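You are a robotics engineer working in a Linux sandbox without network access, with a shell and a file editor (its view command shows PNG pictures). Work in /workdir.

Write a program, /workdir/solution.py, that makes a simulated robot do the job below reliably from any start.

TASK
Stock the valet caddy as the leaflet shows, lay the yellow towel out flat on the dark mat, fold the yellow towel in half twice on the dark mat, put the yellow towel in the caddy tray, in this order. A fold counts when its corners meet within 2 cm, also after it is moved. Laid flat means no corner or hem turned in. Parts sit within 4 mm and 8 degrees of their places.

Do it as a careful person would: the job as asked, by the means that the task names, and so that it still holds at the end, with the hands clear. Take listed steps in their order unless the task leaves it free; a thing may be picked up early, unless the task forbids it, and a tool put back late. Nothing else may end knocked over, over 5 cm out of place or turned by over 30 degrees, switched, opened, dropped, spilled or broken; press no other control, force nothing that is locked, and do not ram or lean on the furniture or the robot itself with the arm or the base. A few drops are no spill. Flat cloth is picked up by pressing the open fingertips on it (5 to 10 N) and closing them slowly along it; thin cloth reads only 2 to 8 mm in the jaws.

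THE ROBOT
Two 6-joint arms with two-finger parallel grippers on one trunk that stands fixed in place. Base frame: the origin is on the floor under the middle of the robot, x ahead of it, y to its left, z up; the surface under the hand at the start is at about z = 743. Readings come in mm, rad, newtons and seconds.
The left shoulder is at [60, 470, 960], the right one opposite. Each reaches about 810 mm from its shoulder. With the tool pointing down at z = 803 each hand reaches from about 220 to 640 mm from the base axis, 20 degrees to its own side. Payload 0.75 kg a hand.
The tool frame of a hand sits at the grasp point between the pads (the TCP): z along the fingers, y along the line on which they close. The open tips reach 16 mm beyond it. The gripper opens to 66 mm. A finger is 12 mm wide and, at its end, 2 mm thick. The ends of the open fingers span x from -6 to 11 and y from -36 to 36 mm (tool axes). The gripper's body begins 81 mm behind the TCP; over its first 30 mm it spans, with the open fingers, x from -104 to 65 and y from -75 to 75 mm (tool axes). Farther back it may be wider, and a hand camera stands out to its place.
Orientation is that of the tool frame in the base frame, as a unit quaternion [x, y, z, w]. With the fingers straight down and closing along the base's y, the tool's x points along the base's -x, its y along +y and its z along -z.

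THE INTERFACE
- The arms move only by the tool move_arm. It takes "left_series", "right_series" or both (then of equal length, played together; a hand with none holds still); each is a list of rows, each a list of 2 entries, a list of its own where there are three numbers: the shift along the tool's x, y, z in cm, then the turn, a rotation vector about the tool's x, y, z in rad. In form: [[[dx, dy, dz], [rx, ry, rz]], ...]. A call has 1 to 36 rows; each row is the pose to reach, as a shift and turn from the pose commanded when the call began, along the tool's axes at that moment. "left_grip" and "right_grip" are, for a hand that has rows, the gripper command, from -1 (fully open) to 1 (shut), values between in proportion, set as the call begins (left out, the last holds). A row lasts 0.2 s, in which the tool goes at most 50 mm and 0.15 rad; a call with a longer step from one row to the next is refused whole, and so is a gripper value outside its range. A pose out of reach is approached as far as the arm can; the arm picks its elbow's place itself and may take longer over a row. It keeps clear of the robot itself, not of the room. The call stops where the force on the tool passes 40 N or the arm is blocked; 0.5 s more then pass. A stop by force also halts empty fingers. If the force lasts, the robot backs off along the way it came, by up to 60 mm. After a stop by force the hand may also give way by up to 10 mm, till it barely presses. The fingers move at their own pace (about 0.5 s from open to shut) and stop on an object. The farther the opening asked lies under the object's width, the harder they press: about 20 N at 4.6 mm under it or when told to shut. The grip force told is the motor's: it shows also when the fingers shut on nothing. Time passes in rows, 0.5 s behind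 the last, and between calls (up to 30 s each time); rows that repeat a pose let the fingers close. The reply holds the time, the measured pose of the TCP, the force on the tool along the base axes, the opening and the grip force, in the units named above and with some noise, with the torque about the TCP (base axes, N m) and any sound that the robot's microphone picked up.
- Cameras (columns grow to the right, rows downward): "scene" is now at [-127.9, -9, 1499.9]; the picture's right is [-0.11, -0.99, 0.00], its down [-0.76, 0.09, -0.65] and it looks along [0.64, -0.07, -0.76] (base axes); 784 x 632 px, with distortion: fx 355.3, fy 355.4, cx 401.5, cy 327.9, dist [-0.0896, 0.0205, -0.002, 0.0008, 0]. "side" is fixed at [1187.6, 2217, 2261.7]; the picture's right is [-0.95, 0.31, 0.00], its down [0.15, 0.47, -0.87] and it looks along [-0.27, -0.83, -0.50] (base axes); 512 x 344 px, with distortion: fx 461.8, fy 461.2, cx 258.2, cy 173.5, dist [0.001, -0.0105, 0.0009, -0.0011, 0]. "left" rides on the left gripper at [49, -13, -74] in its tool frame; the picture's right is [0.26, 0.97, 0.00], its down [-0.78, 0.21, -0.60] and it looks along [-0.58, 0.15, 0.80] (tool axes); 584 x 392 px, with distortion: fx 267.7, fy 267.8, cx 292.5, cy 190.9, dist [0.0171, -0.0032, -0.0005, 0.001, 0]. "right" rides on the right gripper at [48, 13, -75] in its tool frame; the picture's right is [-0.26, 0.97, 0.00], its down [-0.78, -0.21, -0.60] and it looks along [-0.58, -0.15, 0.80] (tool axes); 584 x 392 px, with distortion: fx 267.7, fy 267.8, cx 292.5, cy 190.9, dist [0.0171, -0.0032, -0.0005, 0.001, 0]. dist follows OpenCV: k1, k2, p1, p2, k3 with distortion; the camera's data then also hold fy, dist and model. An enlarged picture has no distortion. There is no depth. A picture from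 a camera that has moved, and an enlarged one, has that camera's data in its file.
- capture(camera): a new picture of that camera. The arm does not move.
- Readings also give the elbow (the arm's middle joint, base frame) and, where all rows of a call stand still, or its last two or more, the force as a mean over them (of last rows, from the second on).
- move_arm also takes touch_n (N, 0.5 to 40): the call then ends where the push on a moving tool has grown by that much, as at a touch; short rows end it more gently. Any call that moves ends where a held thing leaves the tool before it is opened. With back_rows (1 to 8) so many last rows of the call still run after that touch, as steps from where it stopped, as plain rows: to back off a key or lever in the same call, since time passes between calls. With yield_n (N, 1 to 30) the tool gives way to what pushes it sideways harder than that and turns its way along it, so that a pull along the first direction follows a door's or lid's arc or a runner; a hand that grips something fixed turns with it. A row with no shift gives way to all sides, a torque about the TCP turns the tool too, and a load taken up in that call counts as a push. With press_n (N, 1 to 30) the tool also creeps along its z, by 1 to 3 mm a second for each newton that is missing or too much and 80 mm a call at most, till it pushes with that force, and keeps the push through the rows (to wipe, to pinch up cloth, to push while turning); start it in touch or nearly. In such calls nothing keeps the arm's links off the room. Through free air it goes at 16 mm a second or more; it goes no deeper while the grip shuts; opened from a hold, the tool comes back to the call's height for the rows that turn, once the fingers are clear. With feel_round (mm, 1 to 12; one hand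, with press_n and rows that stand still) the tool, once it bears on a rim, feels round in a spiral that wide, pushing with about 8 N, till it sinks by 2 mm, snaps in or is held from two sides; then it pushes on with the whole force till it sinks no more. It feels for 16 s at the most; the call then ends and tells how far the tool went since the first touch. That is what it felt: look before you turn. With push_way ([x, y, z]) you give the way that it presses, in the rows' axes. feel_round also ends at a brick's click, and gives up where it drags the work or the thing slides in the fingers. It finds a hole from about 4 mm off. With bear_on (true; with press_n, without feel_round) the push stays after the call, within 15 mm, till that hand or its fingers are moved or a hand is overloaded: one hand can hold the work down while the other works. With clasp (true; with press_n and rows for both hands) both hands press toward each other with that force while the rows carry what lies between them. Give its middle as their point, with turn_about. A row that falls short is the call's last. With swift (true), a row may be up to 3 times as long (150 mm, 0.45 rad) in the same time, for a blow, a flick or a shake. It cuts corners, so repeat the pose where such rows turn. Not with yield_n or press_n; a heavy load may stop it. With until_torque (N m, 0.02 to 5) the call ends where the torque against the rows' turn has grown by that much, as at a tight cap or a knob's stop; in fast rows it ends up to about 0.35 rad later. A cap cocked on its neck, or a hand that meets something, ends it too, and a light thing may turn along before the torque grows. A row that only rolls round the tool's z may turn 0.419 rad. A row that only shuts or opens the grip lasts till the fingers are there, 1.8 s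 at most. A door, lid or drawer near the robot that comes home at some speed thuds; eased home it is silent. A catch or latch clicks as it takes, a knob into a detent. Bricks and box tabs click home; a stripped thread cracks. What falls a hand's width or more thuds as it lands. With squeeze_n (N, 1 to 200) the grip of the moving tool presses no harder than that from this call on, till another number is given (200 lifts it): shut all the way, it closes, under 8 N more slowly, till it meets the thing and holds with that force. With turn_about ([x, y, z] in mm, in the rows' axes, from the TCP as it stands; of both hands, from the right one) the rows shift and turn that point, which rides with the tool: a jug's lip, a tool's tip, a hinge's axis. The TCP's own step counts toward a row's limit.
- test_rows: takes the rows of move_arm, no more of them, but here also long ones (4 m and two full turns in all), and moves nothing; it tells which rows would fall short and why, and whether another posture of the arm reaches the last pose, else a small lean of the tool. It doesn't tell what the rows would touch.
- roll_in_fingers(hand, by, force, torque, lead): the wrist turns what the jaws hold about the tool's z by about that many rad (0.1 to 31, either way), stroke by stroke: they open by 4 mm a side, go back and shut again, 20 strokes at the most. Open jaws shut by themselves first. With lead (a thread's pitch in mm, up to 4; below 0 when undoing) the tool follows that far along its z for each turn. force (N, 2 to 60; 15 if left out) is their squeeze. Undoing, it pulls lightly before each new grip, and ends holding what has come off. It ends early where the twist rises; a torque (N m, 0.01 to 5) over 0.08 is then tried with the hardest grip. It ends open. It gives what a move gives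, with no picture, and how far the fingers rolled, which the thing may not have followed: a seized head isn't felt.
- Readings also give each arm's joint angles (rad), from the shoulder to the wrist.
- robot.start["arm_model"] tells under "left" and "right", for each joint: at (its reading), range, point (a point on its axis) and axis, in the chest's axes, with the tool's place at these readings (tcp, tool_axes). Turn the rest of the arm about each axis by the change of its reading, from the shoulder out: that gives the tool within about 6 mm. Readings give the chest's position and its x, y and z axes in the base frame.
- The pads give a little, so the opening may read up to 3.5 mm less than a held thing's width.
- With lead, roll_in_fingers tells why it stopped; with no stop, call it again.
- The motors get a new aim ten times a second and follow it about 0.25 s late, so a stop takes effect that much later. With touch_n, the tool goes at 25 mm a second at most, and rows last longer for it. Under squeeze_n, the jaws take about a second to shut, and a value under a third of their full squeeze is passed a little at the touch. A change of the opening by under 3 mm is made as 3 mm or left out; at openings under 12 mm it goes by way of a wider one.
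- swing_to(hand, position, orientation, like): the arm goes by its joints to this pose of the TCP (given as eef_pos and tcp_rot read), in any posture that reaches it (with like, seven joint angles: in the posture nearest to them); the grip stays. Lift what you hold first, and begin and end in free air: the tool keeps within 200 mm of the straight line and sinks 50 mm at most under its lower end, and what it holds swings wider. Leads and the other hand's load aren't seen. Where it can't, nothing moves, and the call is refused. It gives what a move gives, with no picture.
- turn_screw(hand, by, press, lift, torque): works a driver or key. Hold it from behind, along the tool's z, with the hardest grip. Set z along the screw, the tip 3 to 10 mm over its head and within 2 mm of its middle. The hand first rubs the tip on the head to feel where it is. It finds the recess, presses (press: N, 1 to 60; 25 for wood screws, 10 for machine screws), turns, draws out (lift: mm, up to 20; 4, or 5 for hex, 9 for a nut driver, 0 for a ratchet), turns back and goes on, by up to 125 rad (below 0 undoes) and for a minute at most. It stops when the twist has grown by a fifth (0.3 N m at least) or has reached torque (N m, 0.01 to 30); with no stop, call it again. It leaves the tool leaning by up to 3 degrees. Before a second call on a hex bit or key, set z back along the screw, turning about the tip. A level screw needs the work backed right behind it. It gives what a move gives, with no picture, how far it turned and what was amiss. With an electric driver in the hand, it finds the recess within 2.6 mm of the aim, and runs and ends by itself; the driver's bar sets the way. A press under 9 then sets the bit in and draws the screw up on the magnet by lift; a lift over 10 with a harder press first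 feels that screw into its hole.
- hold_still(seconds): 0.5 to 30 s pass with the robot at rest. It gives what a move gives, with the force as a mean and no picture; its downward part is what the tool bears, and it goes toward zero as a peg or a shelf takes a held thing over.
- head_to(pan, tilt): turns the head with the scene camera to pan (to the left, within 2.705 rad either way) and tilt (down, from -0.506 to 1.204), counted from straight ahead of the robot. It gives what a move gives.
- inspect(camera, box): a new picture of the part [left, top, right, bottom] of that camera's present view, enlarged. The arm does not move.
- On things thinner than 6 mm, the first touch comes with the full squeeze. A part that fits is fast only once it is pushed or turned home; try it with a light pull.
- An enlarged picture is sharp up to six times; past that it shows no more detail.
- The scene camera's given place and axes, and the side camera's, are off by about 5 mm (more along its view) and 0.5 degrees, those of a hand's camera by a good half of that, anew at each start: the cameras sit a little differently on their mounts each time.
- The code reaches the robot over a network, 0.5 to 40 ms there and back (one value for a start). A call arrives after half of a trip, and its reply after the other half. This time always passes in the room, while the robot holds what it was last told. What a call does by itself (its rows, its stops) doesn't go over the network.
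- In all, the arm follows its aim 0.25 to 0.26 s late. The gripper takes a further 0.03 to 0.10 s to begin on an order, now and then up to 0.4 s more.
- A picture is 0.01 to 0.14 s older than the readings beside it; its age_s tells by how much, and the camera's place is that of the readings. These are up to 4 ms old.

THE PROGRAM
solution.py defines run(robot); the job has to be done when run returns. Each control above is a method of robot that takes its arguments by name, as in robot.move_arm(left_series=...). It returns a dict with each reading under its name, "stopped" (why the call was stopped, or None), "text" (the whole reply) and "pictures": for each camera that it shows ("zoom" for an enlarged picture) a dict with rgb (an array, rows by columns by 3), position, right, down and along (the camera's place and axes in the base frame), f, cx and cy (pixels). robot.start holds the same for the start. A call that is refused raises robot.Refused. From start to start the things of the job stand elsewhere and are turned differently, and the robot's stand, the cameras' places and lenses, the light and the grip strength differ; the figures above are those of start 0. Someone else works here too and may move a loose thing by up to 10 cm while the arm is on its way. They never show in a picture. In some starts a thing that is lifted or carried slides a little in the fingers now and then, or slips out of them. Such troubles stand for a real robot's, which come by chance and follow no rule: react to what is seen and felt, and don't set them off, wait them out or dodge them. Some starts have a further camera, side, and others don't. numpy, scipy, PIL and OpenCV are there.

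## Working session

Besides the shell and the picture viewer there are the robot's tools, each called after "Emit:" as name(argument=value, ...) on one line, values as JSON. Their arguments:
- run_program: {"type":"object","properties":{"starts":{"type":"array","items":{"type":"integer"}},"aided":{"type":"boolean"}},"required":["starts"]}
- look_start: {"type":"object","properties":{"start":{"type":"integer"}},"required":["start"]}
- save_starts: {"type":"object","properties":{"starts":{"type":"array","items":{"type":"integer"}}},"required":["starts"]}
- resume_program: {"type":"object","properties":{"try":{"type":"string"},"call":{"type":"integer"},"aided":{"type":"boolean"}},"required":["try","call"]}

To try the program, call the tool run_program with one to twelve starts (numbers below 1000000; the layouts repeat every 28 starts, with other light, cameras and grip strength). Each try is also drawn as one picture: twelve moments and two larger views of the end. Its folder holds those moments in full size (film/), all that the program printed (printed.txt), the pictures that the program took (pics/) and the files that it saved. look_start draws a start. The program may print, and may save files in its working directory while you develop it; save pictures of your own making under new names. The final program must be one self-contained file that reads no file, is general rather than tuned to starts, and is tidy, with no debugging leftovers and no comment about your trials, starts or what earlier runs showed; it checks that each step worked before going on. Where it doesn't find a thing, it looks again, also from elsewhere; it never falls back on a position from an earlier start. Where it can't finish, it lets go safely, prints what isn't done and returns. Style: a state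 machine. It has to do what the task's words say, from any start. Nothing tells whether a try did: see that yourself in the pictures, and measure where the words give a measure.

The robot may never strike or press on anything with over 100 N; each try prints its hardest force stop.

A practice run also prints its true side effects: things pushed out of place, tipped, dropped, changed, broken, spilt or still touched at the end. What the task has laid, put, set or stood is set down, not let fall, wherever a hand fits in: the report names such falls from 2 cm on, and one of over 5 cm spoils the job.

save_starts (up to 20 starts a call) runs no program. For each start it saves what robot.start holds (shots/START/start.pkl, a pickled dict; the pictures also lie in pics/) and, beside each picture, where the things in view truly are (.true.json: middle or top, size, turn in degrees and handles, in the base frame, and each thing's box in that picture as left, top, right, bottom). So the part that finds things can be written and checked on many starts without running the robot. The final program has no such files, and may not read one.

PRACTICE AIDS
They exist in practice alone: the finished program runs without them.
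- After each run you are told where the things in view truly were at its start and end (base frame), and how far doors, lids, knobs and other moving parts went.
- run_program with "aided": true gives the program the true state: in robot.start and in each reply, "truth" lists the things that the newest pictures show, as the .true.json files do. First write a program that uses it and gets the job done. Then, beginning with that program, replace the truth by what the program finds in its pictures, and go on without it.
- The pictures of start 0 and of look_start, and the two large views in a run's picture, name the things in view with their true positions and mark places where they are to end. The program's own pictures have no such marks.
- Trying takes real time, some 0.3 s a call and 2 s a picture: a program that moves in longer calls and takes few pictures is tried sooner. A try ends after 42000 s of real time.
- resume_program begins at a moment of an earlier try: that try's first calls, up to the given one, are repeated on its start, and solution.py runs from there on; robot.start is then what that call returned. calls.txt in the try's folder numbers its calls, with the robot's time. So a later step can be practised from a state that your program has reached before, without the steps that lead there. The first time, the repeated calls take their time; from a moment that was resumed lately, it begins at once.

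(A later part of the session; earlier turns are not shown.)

```bash
cd /workdir; cat src_047/60_towel.py src_047/70_cloth.py
```

```text
# ---------------------------------------------------------------- seeing the towel

SIDE = 314.0
FRINGE = 3.0        # the towel's outline shows this far beyond its hems
CLOTH_Z = MAT_Z + 1.5


@dataclass
class Corner:
    """A point of the towel's outline, the ways of its two edges, how far these run straight,
    and how little it looks like a single square corner lying flat."""
    point: np.ndarray
    ways: np.ndarray
    runs: np.ndarray
    flaw: float

    @property
    def inward(self):
        return unit(self.ways.sum(0))


def fit_line(points):
    """A point on the line through some points, and its way from the first to the last."""
    middle = points.mean(0)
    way = np.linalg.svd(points - middle, full_matrices=False)[2][0]
    return middle, way * np.sign(way @ (points[-1] - points[0]))


def crossing(first, second):
    (a, u), (b, v) = first, second
    return a + u * ((b - a) @ across(v)) / (u @ across(v) + 1e-9)


class Outline:
    """The towel from above, pieced together from views, on a grid of 1 mm around a point."""

    def __init__(self, views, around, reach=420):
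        self.views = views
        self.low = np.round(around[:2]) - reach
        grid = at(plan_grid(self.low, self.low + 2 * reach, 1.0), CLOTH_Z)
        total, weights = np.zeros(grid.shape[:2] + (2,)), np.zeros(grid.shape[:2])
        for view in views:
            rays = grid - view.origin
            steep = -unit(rays)[..., 2]
            weight = view.sees(grid) * (steep > 0.6) * (400 * steep / length(rays)) ** 6
            layers = np.dstack([likeness(view.rgb, "yellow"), view.rgb[..., 0] / towel_red(view)])
            total += weight[..., None] * view.sample(layers, grid)
            weights += weight
        yellow, self.shade = np.moveaxis(total / (weights[..., None] + 1e-9), -1, 0)
        self.seen = weights > 0
        labels, count = ndimage.label(grown(shrunk(blurred(yellow, 1.0) > 0.5, 2), 4))
        sizes = np.bincount(labels.ravel(), minlength=2)[1:]
        self.mask = ndimage.binary_fill_holes((labels == sizes.argmax() + 1) & (blurred(yellow, 1.0) > 0.5))
        self.area = float(self.mask.sum())
        self.border = np.zeros((0, 2))
        if self.area > 4000:
            contours = cv2.findContours(self.mask.astype(np.uint8), cv2.RETR_EXTERNAL, cv2.CHAIN_APPROX_NONE)[0]
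            points = ndimage.gaussian_filter1d(max(contours, key=len)[:, 0, ::-1].astype(float), 1.5, axis=0, mode="wrap")
            run = np.r_[0, np.cumsum(length(np.diff(points, axis=0)))]
            self.border = self.low + np.stack([np.interp(np.arange(run[-1]), run, c) for c in points.T], -1)

    def value(self, image, points):
        return pick(image, (np.asarray(points)[..., :2] - self.low)[..., ::-1])

    @property
    def middle(self):
        return self.low + np.argwhere(self.mask).mean(0)

    def box(self):
        """The least rectangle around the outline: its frame, turned least, and its size."""
        middle, size, degrees = cv2.minAreaRect(self.border.astype(np.float32))
        quarters = round(degrees / 90)
        return Frame(np.array(middle), math.radians(degrees - 90 * quarters)), np.roll(size, quarters)

    def quad(self):
        """Where the lines of its four edges meet: far left, near left, near right, far right."""
        frame, size = self.box()
        local, lines = frame.local(self.border) / (size / 2), []
        for axis, sign in ((0, 1), (1, 1), (0, -1), (1, -1)):
            edge = (sign * local[:, axis] > 0.6) & (np.abs(local[:, 1 - axis]) < 0.6)
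            if edge.sum() < 20:
                raise Trouble("the towel has no four edges")
            lines.append(fit_line(self.border[edge][np.argsort(local[edge, 1 - axis])]))
        return np.array([crossing(lines[i], lines[(i + 1) % 4]) for i in range(4)])

    def sides(self):
        """The lengths of its left, near, right and far edge."""
        corners = self.quad()
        return length(np.roll(corners, -1, 0) - corners)

    def raggedness(self, numbers=(0, 1, 2, 3), within=math.inf):
        """How far the outline and the lines of its four edges part at the most, within some
        distance of some of its corners."""
        corners = self.quad()
        ideal = np.linspace(corners, np.roll(corners, 1, 0), 160).reshape(-1, 2)
        gaps = length(ideal[:, None] - self.border)
        near = length(np.vstack([ideal, self.border])[:, None] - corners[list(numbers)]).min(1) < within
        return float(np.r_[gaps.min(1), gaps.min(0)][near].max())

    def hem(self, first, second):
        """Two of its corners, measured each by itself, and the way from the edge between them inward."""
        quad = self.quad()
        along = unit(quad[second] - quad[first])
        inward = across(along) * np.sign((quad.mean(0) - quad[first]) @ across(along))
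        corners = [self.corner_near(quad[first], [inward, along]), self.corner_near(quad[second], [inward, -along])]
        if any(corner is None for corner in corners):
            raise Trouble("a corner of the towel is not to be seen")
        return corners, inward

    def measures(self, sides, under, over, ragged):
        """Whether it is four-sided, with its sides so little under and over some lengths."""
        try:
            excess = self.sides() - sides
        except Trouble:
            return False
        trace('measures', self.quad().mean(0), self.box()[0].yaw, excess, 'rag', self.raggedness(), 'area', self.area / SIDE ** 2)  # dev
        return excess.min() > -under and excess.max() < over and self.raggedness() < ragged

    def cut_off(self):
        """The points of the border beyond which nothing was seen."""
        return self.border[self.value(grown(~self.seen, 6), self.border) > 0.5]

    def edge_points(self):
        """The points of the border at which the towel was seen to end."""
        return self.border[self.value(grown(~self.seen, 4), self.border) < 0.5]

    def corner_near(self, guess, ways):
        """The corner near a guess from which two edges run along these ways; None if it is not seen."""
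        ways = np.array(ways)
        local = (self.edge_points() - guess) @ ways.T
        local = local[length(local) < 100]
        if len(local) < 30:
            return None
        offsets = local - local[local.sum(1).argmin()]
        edges = [(along > 8) & (along < 45) & (out < along) for out, along in (offsets.T, offsets.T[::-1])]
        if min(edge.sum() for edge in edges) < 6:
            return None
        return guess + [np.median(local[edge, axis]) for axis, edge in enumerate(edges)] @ ways

    def corners(self):
        """The outline's points, the most like a flat corner first."""
        border = self.border
        before, after = (unit(np.roll(border, k, 0) - border) for k in (22, -22))
        sharp = (before * after).sum(1) - 2 * (self.value(self.mask, border + 8 * unit(before + after)) < 0.5)
        peaks = np.nonzero((sharp == ndimage.maximum_filter1d(sharp, 41, mode="wrap")) & (sharp > -0.7))[0]
        creases = length(np.dstack(np.gradient(blurred(self.shade, 1.5)))) * shrunk(self.mask, 6)
        found = []
        for peak in peaks:
            arms = [border[(peak + sign * np.arange(5, int(SIDE) + 20)) % len(border)] for sign in (1, -1)]
            lines = [fit_line(arm[:35]) for arm in arms]
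            ways = np.array([way for _, way in lines])
            point = crossing(*lines)
            blunt = length(point - border[peak])
            if blunt > 25:
                point = border[peak]
            sector = point + np.linspace(0, 45, 23)[:, None, None] * unit(np.linspace(*ways, 15))
            crease = np.percentile(self.value(creases, sector), 95)
            unseen = self.value(grown(~self.seen, 6), sector).max()
            parts = [abs(ways[0] @ ways[1]) / 0.25, max(blunt - 2.5, 0) / 3, crease / 0.012, 9 * unseen]
            found.append(Corner(point, ways, np.array([straight_run(point, arm) for arm in arms]), float(length(parts))))
            found[-1].parts = parts  # dev
        return sorted(found, key=lambda corner: corner.flaw)


def straight_run(start, points):
    """How far a row of points keeps to a straight line from its start."""
    for count in range(len(points), 10, -5):
        offsets = points[:count] - start
        if np.abs(offsets @ across(unit(offsets[-1]))).max() < 2 + 0.03 * count:
            return float(length(offsets[-1]))
    return 0.0


def towel_red(view):
    """The red of the towel where it is well lit."""
    reds = view.rgb[..., 0][likeness(view.rgb, "yellow") > 0.5]
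    return float(np.percentile(reds, 70)) if len(reds) > 50 else 200.0


def glance(rig, arm, target):
    """The towel's outline near a point, as one hand sees it from two sides."""
    views = []
    places = arm.viewpoints(at(target, CLOTH_Z), 330, HOVER_Z + 20)
    for place in [place for place in places if hands_apart(place, rig.other(arm).place) > 40][:2]:
        rig.travel(arm, place, height=HOVER_Z + 40, opening=FULL_OPENING, pause=2)
        views.append(rig.look(arm))
    keep('scan', views, around=target)  # dev
    outline = Outline(views, target)
    if len(outline.border) == 0:
        raise Trouble("the towel is not where it was laid")
    return outline


def scan(rig, arms, around, distance=430.0):
    """Looks down on the towel near a point till its whole outline has been seen."""
    views, target, used = [], np.array(around[:2], float), Counter()
    for _ in range(6):
        arm = min(arms, key=lambda arm: length(target - arm.shoulder[:2]))
        places = arm.viewpoints(at(target, CLOTH_Z), distance, HOVER_Z + 40)
        if not places:
            break
        if rig.other(arm) in arms:
            rig.rest(rig.other(arm))
        key = tuple(np.round(target / 80))
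        rig.travel(arm, places[used[key] % len(places)], height=HOVER_Z + 40, opening=FULL_OPENING, pause=2)
        used[key] += 1
        views.append(rig.look(arm))
        outline = Outline(views, around)
        gaps = outline.cut_off()
        if len(gaps) == 0:
            keep('scan', views, around=around)  # dev
            return outline
        farthest = gaps[length(gaps - outline.middle).argmax()]
        target = gaps[length(gaps - farthest) < 120].mean(0)
    keep('scan', views, around=around)  # dev
    raise Trouble("the towel is not to be seen whole")


# ---------------------------------------------------------------- handling the towel

PINCH_OPENING = 44.0
SCOOP_OPENING = 38.0
FLAP = 16.0             # the cloth that a pinch leaves beyond its outer fingertip
HEM_GRASP = 26.0        # so much of a hem is between the fingers that have scooped it up
HEM_INSET = 26.0        # and so far from its corner
LAYER = 1.9             # the cloth's thickness
PRESS = 6.0             # newtons
STILL = np.zeros(2)
AHEAD, LEFTWARD = np.eye(2)


def pinch_place(arm, middle, way, level, yaw, tilt=0.0, stroke=STILL, dip=0.0):
    """The place, with a yaw near the one given, at which the fingertips close along about a way
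    on a point, and from which they can make a stroke. The hand leans along its heading by the
    tilt, or more, and along the way by the dip. None if out of reach."""
    azimuth = arm.azimuth(middle)
    yaws = azimuth + wrap(bearing(way) + np.array([0.5, -0.5]) * math.pi - azimuth)
    leans = sorted(np.arange(tilt or -0.35, 0.76, 0.05), key=abs)
    for square in sorted(yaws, key=lambda other: abs(other - yaw)):
        outward = np.sign(math.cos(square - azimuth))
        for askew, lean in itertools.product((0.0, 0.15, -0.15, 0.3, -0.3, 0.45, -0.45, 0.6, -0.6), leans):
            ahead = heading(square + askew)
            place = Place(np.zeros(3), square + askew, outward * lean * ahead + dip * (way @ across(ahead)) * across(ahead))
            place = standing_on(place, at(middle, level))
            ends = [place, place.shifted(at(stroke, 0.0))]
            if (all(clearance(end, PINCH_OPENING, arm.obstacles) > 7 for end in ends)
                    and arm.reaches(*ends, place.shifted(at(6 * heading(azimuth), 25.0)))):
                return place
    return None


def standing_on(place, point):
    """A place shifted so that the fingertips stand on a point with their lower corners."""
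    return place.with_tip(point + 8 * abs(place.axes[2, 0]) * UP)


def beside_corner(point, inward, along_hem):
    """The middle of a pinch near a corner, which has both fingertips on the cloth."""
    return point + (FLAP + PINCH_OPENING / 2) * inward + HEM_INSET * along_hem


def land(rig, arm):
    """Presses the fingertips down until they sink no more."""
    for _ in range(4):
        before = arm.place.tip[2]
        rig.press({arm: STILL}, PRESS, rows=6)
        trace('  pressed', arm.place.tip, arm.force)  # dev
        if arm.force[2] > 5 and (arm.place.tip[2] > before - 0.7 or arm.place.tip[2] < CLOTH_Z + 1):
            return


def press_down(rig, arm, place, opening):
    """Brings the fingertips down on a place until they press there."""
    if place is None:
        raise Trouble(f"the {arm.name} hand does not reach the towel")
    rig.travel(arm, arm.within_reach(place.shifted(55 * UP)), height=HOVER_Z, opening=opening, pause=1)
    rig.go({arm: place.shifted(32 * UP)}, speed=60, pause=2)
    for height in (20, 10, 3):
        if arm.place.tip[2] > place.tip[2] + height + 3:
            rig.move({arm: arm.place.with_tip(place.tip + height * UP)}, speed=40, pause=2)
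        trace('  down', arm.place.tip - place.tip, (arm.place.lean - place.lean) * 1000)  # dev
    land(rig, arm)


def close_on(rig, arm, sweep=STILL):
    """Closes the pressing fingertips along the cloth and eases off."""
    rig.press({arm: sweep}, PRESS, rows=7, opening=0.0, squeeze_n=16)
    trace('  pinched', arm.place.tip, arm.width)  # dev
    rig.go({arm: arm.place.shifted(10 * UP)}, speed=50)
    jaws(rig, arm)  # dev


def has_cloth(arm, layers=1):
    """Whether a loop of so many layers is between the fingers."""
    return arm.width > 2.3 * layers - 1.4


def pinch(rig, arm, place, opening=PINCH_OPENING):
    """Pinches up the top layer of cloth; tells whether it was caught."""
    press_down(rig, arm, place, opening)
    close_on(rig, arm)
    return has_cloth(arm)


def scoop_place(arm, held, inward, level, layers, yaw, tilt=0.0, grasp=HEM_GRASP):
    """The place at which one fingertip stands on some layers of cloth and the other beside them."""
    middle = held - (grasp + SCOOP_OPENING - HEM_GRASP) / 2 * inward
    return pinch_place(arm, middle, inward, level + layers * LAYER / 2, yaw, tilt, held - middle,
                       dip=(layers - 0.5) * LAYER / (grasp + 1))


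def scoop(rig, arm, place, inward, grasp=HEM_GRASP):
    """Holds the cloth down with one fingertip while the other sweeps its edge up against it;
    returns the point that was held down."""
    press_down(rig, arm, place, grasp + SCOOP_OPENING - HEM_GRASP)
    closing = arm.place.axes[:2, 1]
    sweep = arm.width / 2 * closing * np.sign(closing @ inward)
    held = arm.place.tip[:2] + sweep
    close_on(rig, arm, 1.2 * sweep)
    trace('  scooped', held, arm.place.tip[:2] - held, arm.width)  # dev
    return held


def lift_off(rig, arms):
    rig.go({arm: arm.within_reach(arm.place.shifted(50 * UP)) for arm in arms}, speed=70)


def smooth(rig, arm, corner, outward, level):
    """Strokes a corner flat: one fingertip holds the cloth down while the other slides out over it."""
    stroke = FULL_OPENING / 2 * outward
    place = pinch_place(arm, corner - FULL_OPENING * outward, outward, level, arm.azimuth(corner), stroke=stroke, dip=0.04)
    press_down(rig, arm, place, 0.0)
    for opening in np.linspace(0, FULL_OPENING, 6)[1:]:
        rig.press({arm: stroke / 5}, PRESS, rows=3, opening=opening)
        trace('  smooth', arm.place.tip - at(corner, 0.0), arm.width, arm.force)  # dev
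    lift_off(rig, [arm])


def lead(rig, tracks, yaws=None, tilts=None, speed=130.0, pause=1):
    """Takes the fingertips that hold the towel through points, turning the hands evenly to
    their last yaws and tilts, and leaning them further only where their reach asks it."""
    tracks = {arm: np.vstack([arm.place.tip, points]) for arm, points in tracks.items()}
    legs = np.max([length(np.diff(points, axis=0)) for points in tracks.values()], 0) + 1e-3
    marks = np.r_[0, np.cumsum(legs)]
    stops = np.concatenate([np.linspace(a, b, math.ceil((b - a) / (0.2 * speed)) + 1)[1:]
                            for a, b in zip(marks, marks[1:])])
    paths = {arm: [] for arm in tracks}
    for arm, points in tracks.items():
        start, tilt = arm.place, (tilts or {}).get(arm, 0.0)
        turn, extra = (yaws or {}).get(arm, start.yaw) - start.yaw, start.lean - tilt * heading(start.yaw)
        for share in stops / marks[-1]:
            tip = np.array([np.interp(share * marks[-1], marks, column) for column in points.T])
            yaw = start.yaw + share * turn
            place = Place(tip, yaw, tilt * heading(yaw) + (1 - share) * extra).with_tip(tip)
            paths[arm].append(arm.within_reach(place).with_tip(tip))
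    rig.go(paths, speed=1.5 * speed, pause=pause)
    if any(arm.width < 0.5 for arm in tracks):
        raise Trouble("the towel slipped out of the fingers")


def unpinch(rig, outwards):
    """Lands the pinches, which hang low over the bench, backward so that their flaps trail
    outward; then opens the pressing fingers, which draws the pinched loops flat again."""
    paths = {}
    for arm, way in outwards.items():
        here = arm.place
        spot = here.tip[:2] - 12 * way
        place = pinch_place(arm, spot, across(heading(here.yaw)), CLOTH_Z + 6, here.yaw)
        paths[arm] = place if place and abs(place.yaw - here.yaw) < 1 else here.with_tip(at(spot, CLOTH_Z + 6))
    rig.go(paths, speed=50, pause=1)
    for arm in outwards:
        land(rig, arm)
    for opening, slide in ((0.0, 18), (16.0, 9), (32.0, 9), (PINCH_OPENING + 6, 9)):
        rig.press({arm: slide * way for arm, way in outwards.items()}, PRESS, rows=4, opening=opening)
        trace('  unpinch', *[arm.place.tip for arm in outwards])  # dev
    lift_off(rig, outwards)


def let_lie(rig, outwards):
    """Opens the hands and draws each up and outward off the towel."""
    rig.stay(list(outwards), 3, opening=SCOOP_OPENING)
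    rig.go({arm: arm.within_reach(arm.place.shifted(at(20 * way, 45.0))) for arm, way in outwards.items()}, speed=60)


def span(rig):
    return float(length(rig.left.place.tip - rig.right.place.tip))


def between_hands(rig):
    return (rig.left.place.tip[:2] + rig.right.place.tip[:2]) / 2


def abreast(rig, middles, width, way=LEFTWARD):
    """Tracks for both hands, a width apart about the middles, the left one along the way."""
    return {arm: np.asarray(middles) + arm.side * width / 2 * at(way, 0.0) for arm in rig.arms}


def hoist(rig, inward, goal, turn, tilts=None):
    """Lifts a hem that both hands hold till the towel hangs free, and turns it on the way to a point."""
    width, way = span(rig) - 1, bearing(rig.left.place.tip - rig.right.place.tip)
    lifted = at(between_hands(rig) + 50 * inward, goal[2])
    lead(rig, abreast(rig, [lifted], width, heading(way)), tilts=tilts, speed=110)
    shares = np.linspace(0, 1, 7)[1:]
    ways = heading(way + shares * wrap(math.pi / 2 - way))
    lead(rig, abreast(rig, lifted + shares[:, None] * (goal - lifted), width, ways),
         {arm: arm.place.yaw + turn for arm in rig.arms}, tilts, speed=100, pause=3)


def stretch(rig, most):
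    """Draws the right hand away from the left till the towel between them is just taut."""
    left, right = rig.arms
    way, pulls = unit(right.place.tip - left.place.tip), []
    while span(rig) < most:
        rig.go({right: right.within_reach(right.place.shifted(8 * way))}, speed=40, pause=1)
        pulls.append((left.force - right.force) @ way / 2)
        trace('  stretch', span(rig), pulls[-1])  # dev
        if pulls[-1] > min(pulls) + 3.0:
            break
    return span(rig) - 6


def laying(end, way, drop, slide, last_height):
    """The track along a way on which cloth that hangs by the drop below the fingertips is drawn
    out flat, while its low edge trails by the slide."""
    curve = [(0.0, 0.0, 1.0), (0.0, 0.35, 1.0), (0.2, 0.7, 0.85), (0.5, 0.85, 0.68), (0.8, 0.9, 0.41),
             (0.94, 0.95, 0.21), (1.0, 1.0, 0.0)]
    track = np.array([at(end - ((1 - a) * drop + (1 - b) * slide) * way, MAT_Z + max(c * drop, last_height))
                      for a, b, c in curve])
    track[0, 2] += 35
    return track
```

```bash
cd /workdir; cat src/90_towel_job.py; diff src_047/70_cloth.py src/70_cloth.py; diff src_047/60_towel.py src/60_towel.py
```

```text
EASY_REACH = np.array([428.0, 0.0])         # both hands reach the near and far hem of a towel that lies here
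OPENING_SPOT = np.array([428.0, 55.0])      # and here also its right hem


@dataclass
class Hold:
    """How a hand is to take a hem."""
    corner: int
    yaw: float
    tilt: float = 0.0
    inset: float = HEM_INSET    # from the corner along the hem
    layers: int = 1             # so many it has to feel


class Job(Stocking):
    """The further states, which spread, fold and stow the towel."""

    def __init__(self, robot):
        super().__init__(robot)
        self.towel = None       # its outline as last seen
        self.left_at = None     # where it was last put down
        self.shunned = None     # a point at which it has no corner to be taken
        self.last_way = STILL   # the way in which it was last drawn out flat
        self.turns = {}         # for each hand that holds a corner, the yaw at which to lay it
        self.spreads = 0        # how often it has been spread since it was opened out

    @property
    def own_arm(self):
        """The arm on whose side the mat lies."""
        return self.rig.left if self.mat.origin[1] > 15 else self.rig.right

    def free_near(self, spot, size=SIDE):
        """The point nearest to a spot at which a hand fits between a square of cloth and the stocked caddy."""
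        return np.array([spot[0], max([spot[1]] + [foot[1] + size / 2 + 118 for _, foot in self.standing()])])

    def on_mat_near(self, spot, size=SIDE):
        """The like, for a square that is to lie wholly on the mat."""
        play = MAT_HALF - size / 2 - [9, 22]
        return np.clip(self.free_near(spot, size), self.mat.origin - play, self.mat.origin + play)

    @property
    def mat_is_far(self):
        """Whether one hand does not get down to the far hem of a towel on the mat."""
        return length(self.on_mat_near(EASY_REACH) - EASY_REACH) > 55

    def on_mat(self, outline):
        return bool(np.all(np.abs(self.mat.local(outline.border)) < MAT_HALF + FRINGE))

    def seek_towel(self):
        spots = [self.left_at] * (self.left_at is not None) + list(self.mat.world([[100, 370], [0, 0], [0, -400]]))
        for spot in spots:
            self.towel = scan(self.rig, self.rig.arms, spot, 430 if self.towel else 330)
            if len(self.towel.border):
                self.left_at = self.towel.middle
                return self.towel
        raise Trouble("the towel is not to be seen")

    def find_towel(self):
        """Looks at the towel and decides what it needs next."""
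        for arm in self.rig.arms:
            arm.obstacles = self.standing()
        outline = self.seek_towel()
        towel('scan')  # dev
        if (outline.is_flat() and self.on_mat(outline) and abs(outline.box()[0].yaw) < 0.3
                and outline.quad()[:, 0].min() > DECK_X + 76):
            return State.FOLD_ONCE
        return State.SPREAD if self.spreads < 4 and self.best_hem() else State.DRAW_OUT

    def corner_pinch(self, arm, corner, inward, along, turn, laid_yaw):
        """The place at which to pinch near a corner, so that the hand has about the laid yaw
        once it has made a turn."""
        middle = beside_corner(corner, inward, along)
        return pinch_place(arm, middle, inward, self.level_at(middle) + 1.5, laid_yaw - turn)

    def draw_out(self):
        """Hangs the towel from its best corner and draws it out along the bench."""
        rig, (left, right) = self.rig, self.rig.arms
        inner, scale = (self.towel.middle, 40) if self.shunned is None else (self.shunned, 8)
        for corner in sorted(self.towel.corners(), key=lambda corner: corner.flaw - length(corner.point - inner) / scale):
            along, inward = sorted(corner.ways, key=lambda way: way @ across(corner.inward))
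            turn = wrap(-math.pi / 4 - bearing(inward))
            place = self.corner_pinch(left, corner.point, inward, along, turn, -0.7 * math.pi)
            if place:
                break
        else:
            return self.fetch()
        trace('corner', corner.point, corner.flaw, corner.parts, corner.runs, place.yaw, turn)  # dev
        rig.rest(right)
        self.shunned = place.tip[:2]
        if not pinch(rig, left, place):
            raise Trouble("the fingers did not catch the towel")
        drop = math.sqrt(2) * SIDE - 40
        start = np.array([max(self.mat.origin[0] - 120, 325), max(self.mat.origin[1] - 170, -160)])
        yaw = min(place.yaw + turn + 2 * math.pi * np.arange(-1, 2), key=lambda yaw: abs(yaw + 0.7))
        self.left_at, self.shunned, self.spreads = np.array([start[0], 180.0]), None, 0
        lead(rig, {left: [at(place.tip[:2] + 50 * corner.inward, MAT_Z + drop + 25)]}, speed=160)
        lead(rig, {left: [at(start, MAT_Z + drop + 25)]}, {left: yaw}, pause=4)
        lead(rig, {left: [[start[0], y, MAT_Z + z] for y, z in ((start[1] + 100, drop - 40), (290, 50), (350, 25))]})
        towel('kite')  # dev
        return State.DOUBLE

    def fetch(self):
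        """Brings a towel that the left hand does not reach to the middle."""
        arm, middle = self.rig.right, self.towel.middle
        self.rig.rest(self.rig.left)
        places = [pinch_place(arm, middle, across(heading(yaw)), CLOTH_Z + 8, yaw)
                  for yaw in arm.azimuth(middle) + np.arange(-2.4, 2.5, 0.4)]
        if not pinch(self.rig, arm, max(filter(None, places), default=None,
                                        key=lambda place: clearance(place, PINCH_OPENING, self.standing()))):
            raise Trouble("the fingers did not catch the towel")
        self.lay_down([arm])
        return State.FIND_TOWEL

    def double(self):
        """Takes the towel's trailing corner with the other hand and lays the towel down
        doubled, so that a corner next to the first one stands out on top."""
        rig, (left, right) = self.rig, self.rig.arms
        held = left.place.tip[:2]
        outline = glance(rig, right, held - 1.15 * SIDE * LEFTWARD)
        tip = outline.border[length(outline.border - held).argmax()]
        near = outline.border[length(outline.border - tip) < 80]
        inward = unit(unit(near - tip).sum(0))
        trace('tip', tip, length(tip - held), inward, [(c.point, c.flaw, c.runs) for c in outline.corners()[:1]])  # dev
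        if length(tip - held) < 1.05 * SIDE:
            raise Trouble("the towel is not held by a corner")
        for middle, way in ((tip + 56 * inward - 13 * across(inward), inward), (tip + 35 * inward, across(inward))):
            if pinch(rig, right, pinch_place(right, middle, way, self.level_at(middle) + 1.5, 0.3)):
                break
        else:
            raise Trouble("the fingers did not catch the towel")
        drop, width = 0.72 * SIDE, span(rig) - 2
        end = np.array([DECK_X + drop + 125, max(self.mat.origin[1] + 55, -90)])
        track = laying(end, AHEAD, drop, 70.0, 24.0)
        lifted = at(between_hands(rig) - 50 * LEFTWARD, track[0, 2])
        self.left_at = end - 80 * AHEAD
        lead(rig, abreast(rig, [lifted, track[0] + [45, 10, 0]], width),
             {right: right.place.yaw + wrap(math.pi / 2 - bearing(inward))})
        width = stretch(rig, 365.0)
        lead(rig, abreast(rig, track[:1], width), pause=3)
        towel('hang1')  # dev
        lead(rig, abreast(rig, track[1:], width), speed=110)
        unpinch(rig, {right: -LEFTWARD})
        towel('triangle')  # dev
        return State.TAKE_SECOND

    def take_second(self):
        """Takes the corner next to the one that the left hand holds."""
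        rig, (left, right) = self.rig, self.rig.arms
        held = left.place.tip[:2]
        outline = glance(rig, right, held - [0.65 * SIDE, 0.65 * SIDE])
        corners = [corner for corner in outline.corners() if 0.72 < length(corner.point - held) / SIDE < 1.06]
        trace('second', [(c.point, c.flaw, c.runs, length(c.point - held)) for c in corners[:2]])  # dev
        if not corners or corners[0].flaw > 8:
            raise Trouble("no second corner of the towel stands out")
        corner = corners[0]
        along, inward = sorted(corner.ways, key=lambda way: -way @ (held - corner.point))
        turn = -bearing(inward)
        place, laid_yaw = self.corner_pinch(right, corner.point, inward, along, turn, math.pi / 2), left.place.yaw + math.pi / 4
        if length(corner.point - held) < 270:
            lead(rig, {left: [left.place.tip + 10 * UP]}, tilts={left: 0.5}, speed=10)
        if not pinch(rig, right, place):
            raise Trouble("the fingers did not catch the towel")
        self.turns = {left: laid_yaw, right: place.yaw + turn}
        return State.OPEN_OUT

    def lay_out(self, middle, way):
        """Draws the towel, which hangs from two pinches, out flat along a way."""
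        rig = self.rig
        track = laying(middle + (SIDE / 2 - 88) * way, way, SIDE - 60, 35.0, 38.0)
        track[:, 0] = track[:, 0].clip(DECK_X + 35, 655)
        self.left_at, self.shunned, self.last_way = middle, None, way
        width = stretch(rig, SIDE - HEM_INSET)
        lead(rig, abreast(rig, track[:1], width), pause=4)
        lead(rig, abreast(rig, track[1:], width), speed=110)
        towel('laid2'); trace('span', span(rig), width, 'middle', middle)  # dev
        unpinch(rig, {arm: way + 0.2 * arm.side * LEFTWARD for arm in rig.arms}, 55 * way)

    def open_out(self):
        """Lifts the towel by the two corners and lays it out."""
        rig, middle, top = self.rig, self.free_near(OPENING_SPOT), MAT_Z + SIDE - 25
        width, way = min(span(rig), SIDE - 2 * HEM_INSET - 20), unit((rig.left.place.tip - rig.right.place.tip)[:2])
        lead(rig, abreast(rig, [at(between_hands(rig) + 60 * AHEAD, top)], width, way))
        lead(rig, abreast(rig, [at(middle, top)], width), self.turns)
        self.lay_out(middle, -AHEAD)
        return State.FIND_TOWEL

    def best_hem(self):
        """For the best hem that both hands reach, their places at it, the way from it inward and
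        the way in which to lay it out; None if no hem will do."""
        options = []
        for flaw, corners, inward in self.towel.hems():
            way = AHEAD if inward[0] < -0.7 else -AHEAD
            arms, turn = self.rig.arms[::-int(way[0])], wrap(bearing(-way) - bearing(inward))
            trace('hem', flaw, inward)  # dev
            if flaw > 9 or self.shunned is not None and length(np.mean(corners, 0) - self.shunned) < 80:
                continue
            places = {arm: self.corner_pinch(arm, corner, inward, unit(other - corner), turn, -arm.side * math.pi / 2)
                      for arm, corner, other in zip(arms, corners, corners[::-1])}
            if all(places.values()):
                flaw += 1.5 * (inward @ self.last_way < -0.7) + 4 * (way[0] > 0 and self.mat_is_far)
                options.append((flaw, (places, inward, way)))
        return min(options, key=lambda option: option[0])[1] if options else None

    def spread(self):
        """Lifts the towel by its best hem and lays it out anew."""
        rig, (places, inward, way) = self.rig, self.best_hem()
        self.spreads += 1
        trace('VARIANT spread', np.round(inward))  # dev
        for arm in rig.arms:
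            rig.rest(arm)
        for arm, place in places.items():
            if not pinch(rig, arm, place):
                raise Trouble("the fingers did not catch the towel")
        middle = self.free_near(OPENING_SPOT) if way[0] > 0 and self.mat_is_far else self.on_mat_near(EASY_REACH)
        hoist(rig, inward, at([EASY_REACH[0], middle[1]], MAT_Z + SIDE - 25), wrap(bearing(-way) - bearing(inward)))
        self.lay_out(middle, way)
        return State.FIND_TOWEL

    def take_hem(self, holds, layers):
        """Scoops a hem up near its corners. Returns the way from it into the towel, and how far
        each hand holds it from its corner, along that way and to the left of it."""
        rig, offsets = self.rig, {}
        corners, inward = self.towel.hem(*(hold.corner for hold in holds.values()))
        for arm in rig.arms:
            rig.rest(arm)
        for (arm, hold), corner, other in zip(holds.items(), corners, corners[::-1]):
            held = corner + (FRINGE + HEM_GRASP) * inward + hold.inset * unit(other - corner)
            for deeper in (0.0, 0.5, 1.0):
                place = scoop_place(arm, held, inward, self.level_at(held), layers + deeper, hold.yaw, hold.tilt)
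                offsets[arm] = Frame(corner, bearing(inward)).local(scoop(rig, arm, place, inward))
                if has_cloth(arm, hold.layers):
                    break
                let_lie(rig, {arm: -inward})
            else:
                raise Trouble("the fingers did not catch the towel's hem")
        return inward, offsets

    def smooth_corner(self, arm, number, level):
        """Strokes a corner of the towel's outline flat."""
        corners = self.towel.quad()
        outward = unit(sum(unit(corners[number] - corners[number - step]) for step in (1, 3)))
        self.rig.rest(self.rig.other(arm))
        smooth(self.rig, arm, corners[number], outward, level)
        with suppress(Trouble): view = peer(self.rig, arm, corners[number], outward, 0.6); refresh_truth(); keep('peer', view, p=corners[number], outward=outward)  # dev

    def fold(self, holds, layers, y):
        """Lifts the towel by a hem, lays its lower half down away from the robot, and comes
        back to lay the held hem on the other one."""
        rig, drop = self.rig, SIDE - HEM_GRASP
        hem = np.array([max(DECK_X + 140, self.mat.origin[0] - MAT_HALF[0] + 28), y])
        inward, offsets = self.take_hem(holds, layers)
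        tilts, width = {arm: hold.tilt for arm, hold in holds.items()}, span(rig) - 1
        track = laying(hem + (drop + 26 + 13 * layers) * AHEAD, AHEAD, drop, 70.0, 0.0)[:5]
        track[4] = at(hem + (SIDE / 2 + 4 + 13 * layers) * AHEAD, MAT_Z + drop - SIDE / 2)
        self.left_at = hem + SIDE / 4 * AHEAD
        hoist(rig, inward, track[0] + [20 * layers, 0, 0], -bearing(inward), tilts)
        lead(rig, abreast(rig, track[:1], width), tilts=tilts, speed=60, pause=3)
        trace('FOLD hung', fold_dist(towel('hangf')), span(rig), *offsets.values(), [arm.width for arm in holds]); snap('p_hangf', track[0] - 140 * UP, (60, 190, 160))  # dev
        lead(rig, abreast(rig, track[1:], width), tilts=tilts, speed=90, pause=3)
        towel('drawn'); snap('p_drawn', at(self.left_at, 790.), (120, 190, 50))  # dev
        goals = {arm: corner + offsets[arm] + [2 + 2 * layers, 0] for arm, corner in self.lower_corners(hem, offsets, tilts).items()}
        excess = max(length(goals[rig.left] - goals[rig.right]) - width, 0.0)
        for arm in rig.arms:
            share = 0.5 if layers == 1 else float(tilts[arm] == 0)
            goals[arm] = goals[arm] - share * excess * arm.side * LEFTWARD
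        heights = {arm: MAT_Z + 5 + 2 * layers * LAYER + 8 * math.sin(tilt) for arm, tilt in tilts.items()}
        lead(rig, {arm: [at(goal + 14 * AHEAD, heights[arm] + 14), at(goal, heights[arm] + 4)] for arm, goal in goals.items()},
             tilts=tilts, speed=70, pause=2)
        for _ in range(2):
            rig.go({arm: arm.place.with_tip(at(goal, heights[arm])) for arm, goal in goals.items()}, speed=30, pause=2)
            trace('  placed', *[arm.place.tip - at(goal, heights[arm]) for arm, goal in goals.items()])  # dev
        towel('placed'); trace('tips', *[arm.place.tip for arm in holds], *[arm.place.lean for arm in holds], [arm.width for arm in holds], excess)  # dev
        let_lie(rig, {arm: -AHEAD for arm in holds})
        rig.go({arm: arm.within_reach(arm.place.at_height(HOVER_Z).shifted(at(60 * arm.side * LEFTWARD, 0.0))) for arm in holds})
        rig.rest(self.own_arm)
        self.seek_towel()
        trace('FOLD rough', fold_dist(towel('rough')))  # dev

    def lower_corners(self, hem, offsets, tilts):
        """For each hand the corner on its side of the hem that has been laid near a point.
        A tilted hand does not see its corner, so the other one leans back to see it."""
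        rig, corners = self.rig, {}
        for arm in sorted(rig.arms, key=tilts.get):
            eye = rig.other(arm) if tilts[arm] else arm
            here, guess = eye.place, np.array([hem[0], arm.place.tip[1] - offsets[arm][1]])
            for lean in (-0.45, -0.7) if tilts[arm] else (0.0, -0.2, 0.2):
                if lean:
                    leant = replace(here, lean=here.lean + lean * heading(here.yaw))
                    rig.go({eye: eye.within_reach(leant.with_tip(here.tip))}, pause=3)
                view = rig.look(eye)
                corners[arm] = Outline([view], guess, 200).corner_near(guess, [AHEAD, -arm.side * LEFTWARD])
                keep('lower', view, guess=guess, side=arm.side); trace('  lower', arm.name, guess, corners[arm])  # dev
                if corners[arm] is not None:
                    break
            else:
                raise Trouble("the towel's other hem is not to be seen")
        return corners

    def fold_once(self):
        """Lays the near hem on the far one."""
        left, right = self.rig.arms
        y = self.on_mat_near(EASY_REACH + 100 * self.own_arm.side * LEFTWARD)[1]
        self.fold({left: Hold(NEAR_LEFT, math.pi / 2), right: Hold(NEAR_RIGHT, -math.pi / 2)}, 1, y)
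        sides, self.shunned, self.spreads = np.tile([HALF, WHOLE], 2), self.left_at + SIDE / 4 * AHEAD, 0
        if not self.towel.measures(sides, 30, 30, 40):
            raise Trouble("the first fold is not even")
        self.smooth_corner(left, NEAR_LEFT, MAT_Z + 2 * LAYER)
        self.smooth_corner(right, NEAR_RIGHT, MAT_Z + 2 * LAYER)
        self.seek_towel().measures(sides, 25, 25, 25)
        trace('FOLD1', fold_dist(towel('fold1')))  # dev
        if np.sort(fold_dist(towel('fold1')))[1] > 28: raise Trouble('truly bad')  # dev
        return State.FOLD_AGAIN

    @property
    def stack(self):
        """The corner of the folded towel at which its own four corners lie."""
        return NEAR_LEFT if self.own_arm is self.rig.left else NEAR_RIGHT

    def fold_again(self):
        """Lays the end that both hands reach on the other one."""
        near, far = self.own_arm, self.rig.other(self.own_arm)
        numbers = (NEAR_RIGHT, FAR_RIGHT) if near is self.rig.left else (NEAR_LEFT, FAR_LEFT)
        y = self.on_mat_near(EASY_REACH, SIDE / 2 + 20)[1]
        holds = {near: Hold(numbers[0], 0.0, tilt=0.65, inset=24.0, layers=2), far: Hold(numbers[1], 0.0, inset=18.0)}
        self.fold(holds, 2, y)
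        self.shunned = self.left_at + SIDE / 4 * np.array([1, -near.side])
        if not self.towel.measures(HALF, 35, 35, 40):
            raise Trouble("the second fold is not even")
        self.smooth_corner(near, self.stack, MAT_Z + 4 * LAYER)
        self.seek_towel().measures(HALF, 35, 35, 35)
        trace('FOLD2', fold_dist(towel('fold2')))  # dev
        if fold_dist(towel('fold2')).max() > 40: raise Trouble('truly bad')  # dev
        return State.STOW

    def tray_landing(self, place, held, inward, drop):
        """The yaw, the way and the last point with which the right hand lays the folded towel
        squarely into the tray, if it takes it at a place."""
        arm, options = self.rig.right, []
        packet = Frame(self.towel.quad().mean(0), self.towel.box()[0].yaw)
        for quarters in range(-6, 7):
            laid = Frame(self.caddy.world(TRAY_MIDDLE), self.caddy.yaw + quarters * math.pi / 2)
            end, turn = laid.world(packet.local(held)), laid.yaw - packet.yaw
            way = -heading(bearing(inward) + turn)
            last = Place(at(end, TRAY_Z + TIP + 10), place.yaw + turn)
            if (way @ across(heading(self.caddy.yaw)) < 0 and arm.reaches(last, last.shifted(at(-drop * way, drop)))
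                    and clearance(last, SCOOP_OPENING, self.standing()) > 0):
                options.append((abs(last.yaw - arm.azimuth(end)), last.yaw, way, end))
        if not options:
            raise Trouble("the tray is out of reach")
        return min(options, key=lambda option: option[0])[1:]

    def stow(self):
        """Takes the folded towel by its four corners and lays it into the tray."""
        rig, arm = self.rig, self.rig.right
        rig.rest(rig.left)
        self.locate_caddy()
        corner = self.towel.hem(self.stack, NEAR_LEFT + NEAR_RIGHT - self.stack)[0][0]
        inward = unit(self.towel.quad().mean(0) - corner)
        held = corner + (STACK_GRASP + 4) * inward
        place = scoop_place(arm, held, inward, MAT_Z, 4, arm.azimuth(held), grasp=STACK_GRASP)
        kind = VARIANT(self) % 2; trace('VARIANT stow', kind); place = scoop_place(arm, held, inward, MAT_Z, 4 + 2 * kind, arm.azimuth(held), grasp=STACK_GRASP)  # dev
        if place is None:
            raise Trouble("the folded towel is out of reach")
        drop = math.sqrt(2) * SIDE / 2 - STACK_GRASP
        yaw, way, end = self.tray_landing(place, held, inward, drop)
        scoop(rig, arm, place, inward, STACK_GRASP)
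        trace('FOLD held', fold_dist(towel('held3')), arm.width)  # dev
        track = laying(end, way, drop, 0.0, 14.0)
        high = HOLE_Z + BOTTLE.height + drop + 20
        self.left_at, self.shunned = self.caddy.world(TRAY_MIDDLE), end - drop * way
        lead(rig, {arm: [at(held + 25 * inward, MAT_Z + 0.5 * drop), at(held + 0.4 * drop * inward, MAT_Z + drop),
                         at(held + 0.4 * drop * inward, high)]}, speed=90)
        trace('FOLD hung', fold_dist(towel('hang4')), arm.width); snap('p_hang3', arm.place.tip - 100 * UP, (120, 150, 120))  # dev
        lead(rig, {arm: [at(track[0], high)]}, {arm: yaw}, speed=100)
        lead(rig, {arm: track[:1]}, pause=3)
        snap('p_over', at(self.caddy.world(TRAY_MIDDLE), 830.0), (120, 120, 100))  # dev
        lead(rig, {arm: track[1:]}, speed=70)
        trace('FOLD in', fold_dist(towel('in')))  # dev
        let_lie(rig, {arm: 0.3 * way})
        return State.CHECK_TRAY

    def check_tray(self):
        rig = self.rig
        self.towel = scan(rig, [rig.right], self.left_at, 330)
        c = towel('tray'); trace('TRAY', self.caddy.local(c.mean(0)) - TRAY_MIDDLE, fold_dist(c)); closeup(rig, rig.right, c.mean(0), 'tray')  # dev
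        if not self.towel.measures(HALF, 45, 35, 50):
            raise Trouble("the towel does not lie folded in the tray")
        self.smooth_corner(rig.right, length(self.towel.quad() - self.shunned).argmax(), TRAY_Z + 4 * LAYER)
        self.towel = scan(rig, [rig.right], self.left_at, 330)
        c = towel('tray2'); trace('TRAY2', self.caddy.local(c.mean(0)) - TRAY_MIDDLE, fold_dist(c))  # dev
        rig.rest(rig.right)
        if not self.towel.measures(HALF, 35, 35, 35):
            raise Trouble("the towel does not lie folded in the tray")
        return State.DONE

    def lay_down(self, holders):
        """Puts down the towel, however it hangs from the hands, where both reach it."""
        rig, drop = self.rig, SIDE if len(holders) == 2 else 1.3 * SIDE
        for arm in set(rig.arms) - set(holders):
            rig.rest(arm)
        width = min(span(rig), SIDE - 2 * HEM_INSET) * (len(holders) - 1)
        track = np.array([at(EASY_REACH + [x, 0], MAT_Z + z) for x, z in ((170, drop + 30), (150, 0.8 * drop), (-110, 15))])
        self.left_at, self.shunned = EASY_REACH, track[-1, :2]
        lead(rig, {arm: [at(arm.place.tip, track[0, 2]), *abreast(rig, track, width)[arm]] for arm in holders})
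        let_lie(rig, {arm: -AHEAD for arm in holders})

    def let_go(self):
        """Puts down whatever the hands hold."""
        super().let_go()
        holders = [arm for arm in self.rig.arms if has_cloth(arm)]
        if any(arm.place.tip[2] > MAT_Z + 45 for arm in holders):
            self.lay_down(holders)
        elif holders:
            self.shunned = holders[0].place.tip[:2]
            let_lie(self.rig, {arm: STILL for arm in holders})
7a8
> STACK_GRASP = 52.0      # the like for the four corners of the folded towel
76,77c77,78
<     """Whether a loop of so many layers is between the fingers."""
<     return arm.width > 2.3 * layers - 1.4
---
>     """Whether the fingers have shut on at least so many layers."""
>     return 1.9 * layers - 1 < arm.width < 24
143c144
< def unpinch(rig, outwards):
---
> def unpinch(rig, outwards, drag=STILL):
145c146,147
<     outward; then opens the pressing fingers, which draws the pinched loops flat again."""
---
>     outward; then opens the pressing fingers, which draws the pinched loops flat again, and
>     drags the slack out of the cloth behind them."""
149,150c151,152
<         spot = here.tip[:2] - 12 * way
<         place = pinch_place(arm, spot, across(heading(here.yaw)), CLOTH_Z + 6, here.yaw)
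---
>         spot = here.tip[:2] - 0.65 * (here.tip[2] - CLOTH_Z) * way
>         place = pinch_place(arm, spot, across(heading(here.yaw)), CLOTH_Z + 6, here.yaw, stroke=45 * way + drag)
157a160,163
>     if drag.any():
>         towel('undragged')  # dev
>         rig.press({arm: drag for arm in outwards}, PRESS, rows=7)
>         trace('  dragged', *[arm.place.tip for arm in outwards])  # dev
182c188
<     width, way = span(rig) - 1, bearing(rig.left.place.tip - rig.right.place.tip)
---
>     width, way = span(rig) - 12, bearing(rig.left.place.tip - rig.right.place.tip)
4a5
> WHOLE, HALF = SIDE + 2 * FRINGE, SIDE / 2 + 2 * FRINGE
5a7
> FAR_LEFT, NEAR_LEFT, NEAR_RIGHT, FAR_RIGHT = range(4)
91,93c93,94
<     def raggedness(self, numbers=(0, 1, 2, 3), within=math.inf):
<         """How far the outline and the lines of its four edges part at the most, within some
<         distance of some of its corners."""
---
>     def raggedness(self):
>         """How far the outline and the lines of its four edges part at the most."""
95,98c96,97
<         ideal = np.linspace(corners, np.roll(corners, 1, 0), 160).reshape(-1, 2)
<         gaps = length(ideal[:, None] - self.border)
<         near = length(np.vstack([ideal, self.border])[:, None] - corners[list(numbers)]).min(1) < within
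<         return float(np.r_[gaps.min(1), gaps.min(0)][near].max())
---
>         gaps = length(np.linspace(corners, np.roll(corners, 1, 0), 160).reshape(-1, 1, 2) - self.border)
>         return float(max(gaps.min(1).max(), gaps.min(0).max()))
163a163,177
>     def hems(self):
>         """Each edge that runs a whole side's length from corner to corner: its flaw, its corners
>         from left to right as seen from outside, and the way from it inward."""
>         for first, second in itertools.permutations(self.corners(), 2):
>             along = unit(second.point - first.point)
>             inward, short = across(along), abs(length(second.point - first.point) - WHOLE)
>             if short < 50 and min(first.inward @ unit(inward + along), second.inward @ unit(inward - along)) > 0.85:
>                 bulge = length(np.linspace(first.point, second.point, 60)[:, None] - self.border).min(1).max()
>                 yield first.flaw + second.flaw + (short + bulge) / 8, (first.point, second.point), inward
> 
>     def is_flat(self):
>         """Whether the whole towel shows, with no corner or hem turned in."""
>         return (self.measures(WHOLE, 20, 10, 12.5) and self.area > 0.995 * SIDE ** 2
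>                 and sum(flaw < 6 for flaw, _, _ in self.hems()) == 4)
> 
191a206,217
> 
> 
> def peer(rig, arm, corner, outward, slant):
>     """An enlarged view of a corner from outside, in which the edges of its layers show."""
>     target, azimuth = at(corner - 20 * outward, CLOTH_Z), arm.azimuth(corner)
>     for roll, lean in itertools.product((0.0, 0.6, -0.6, 1.2, -1.2), slant - np.array([0.0, 0.15, 0.3, 0.45])):
>         yaw = azimuth + wrap(bearing(-outward) + roll - azimuth)
>         place = arm.aimed(target, 240, yaw, -lean * outward - 0.33 * heading(yaw))
>         if arm.reaches(place) and clearance(place, FULL_OPENING, arm.obstacles) > 15:
>             rig.travel(arm, place, height=HOVER_Z, opening=FULL_OPENING, pause=2)
>             return rig.enlarge(arm, rig.look(arm), at(target[:2] + 60 * heading(np.arange(6)), CLOTH_Z))
>     raise Trouble("a corner of the towel is not to be seen")
```

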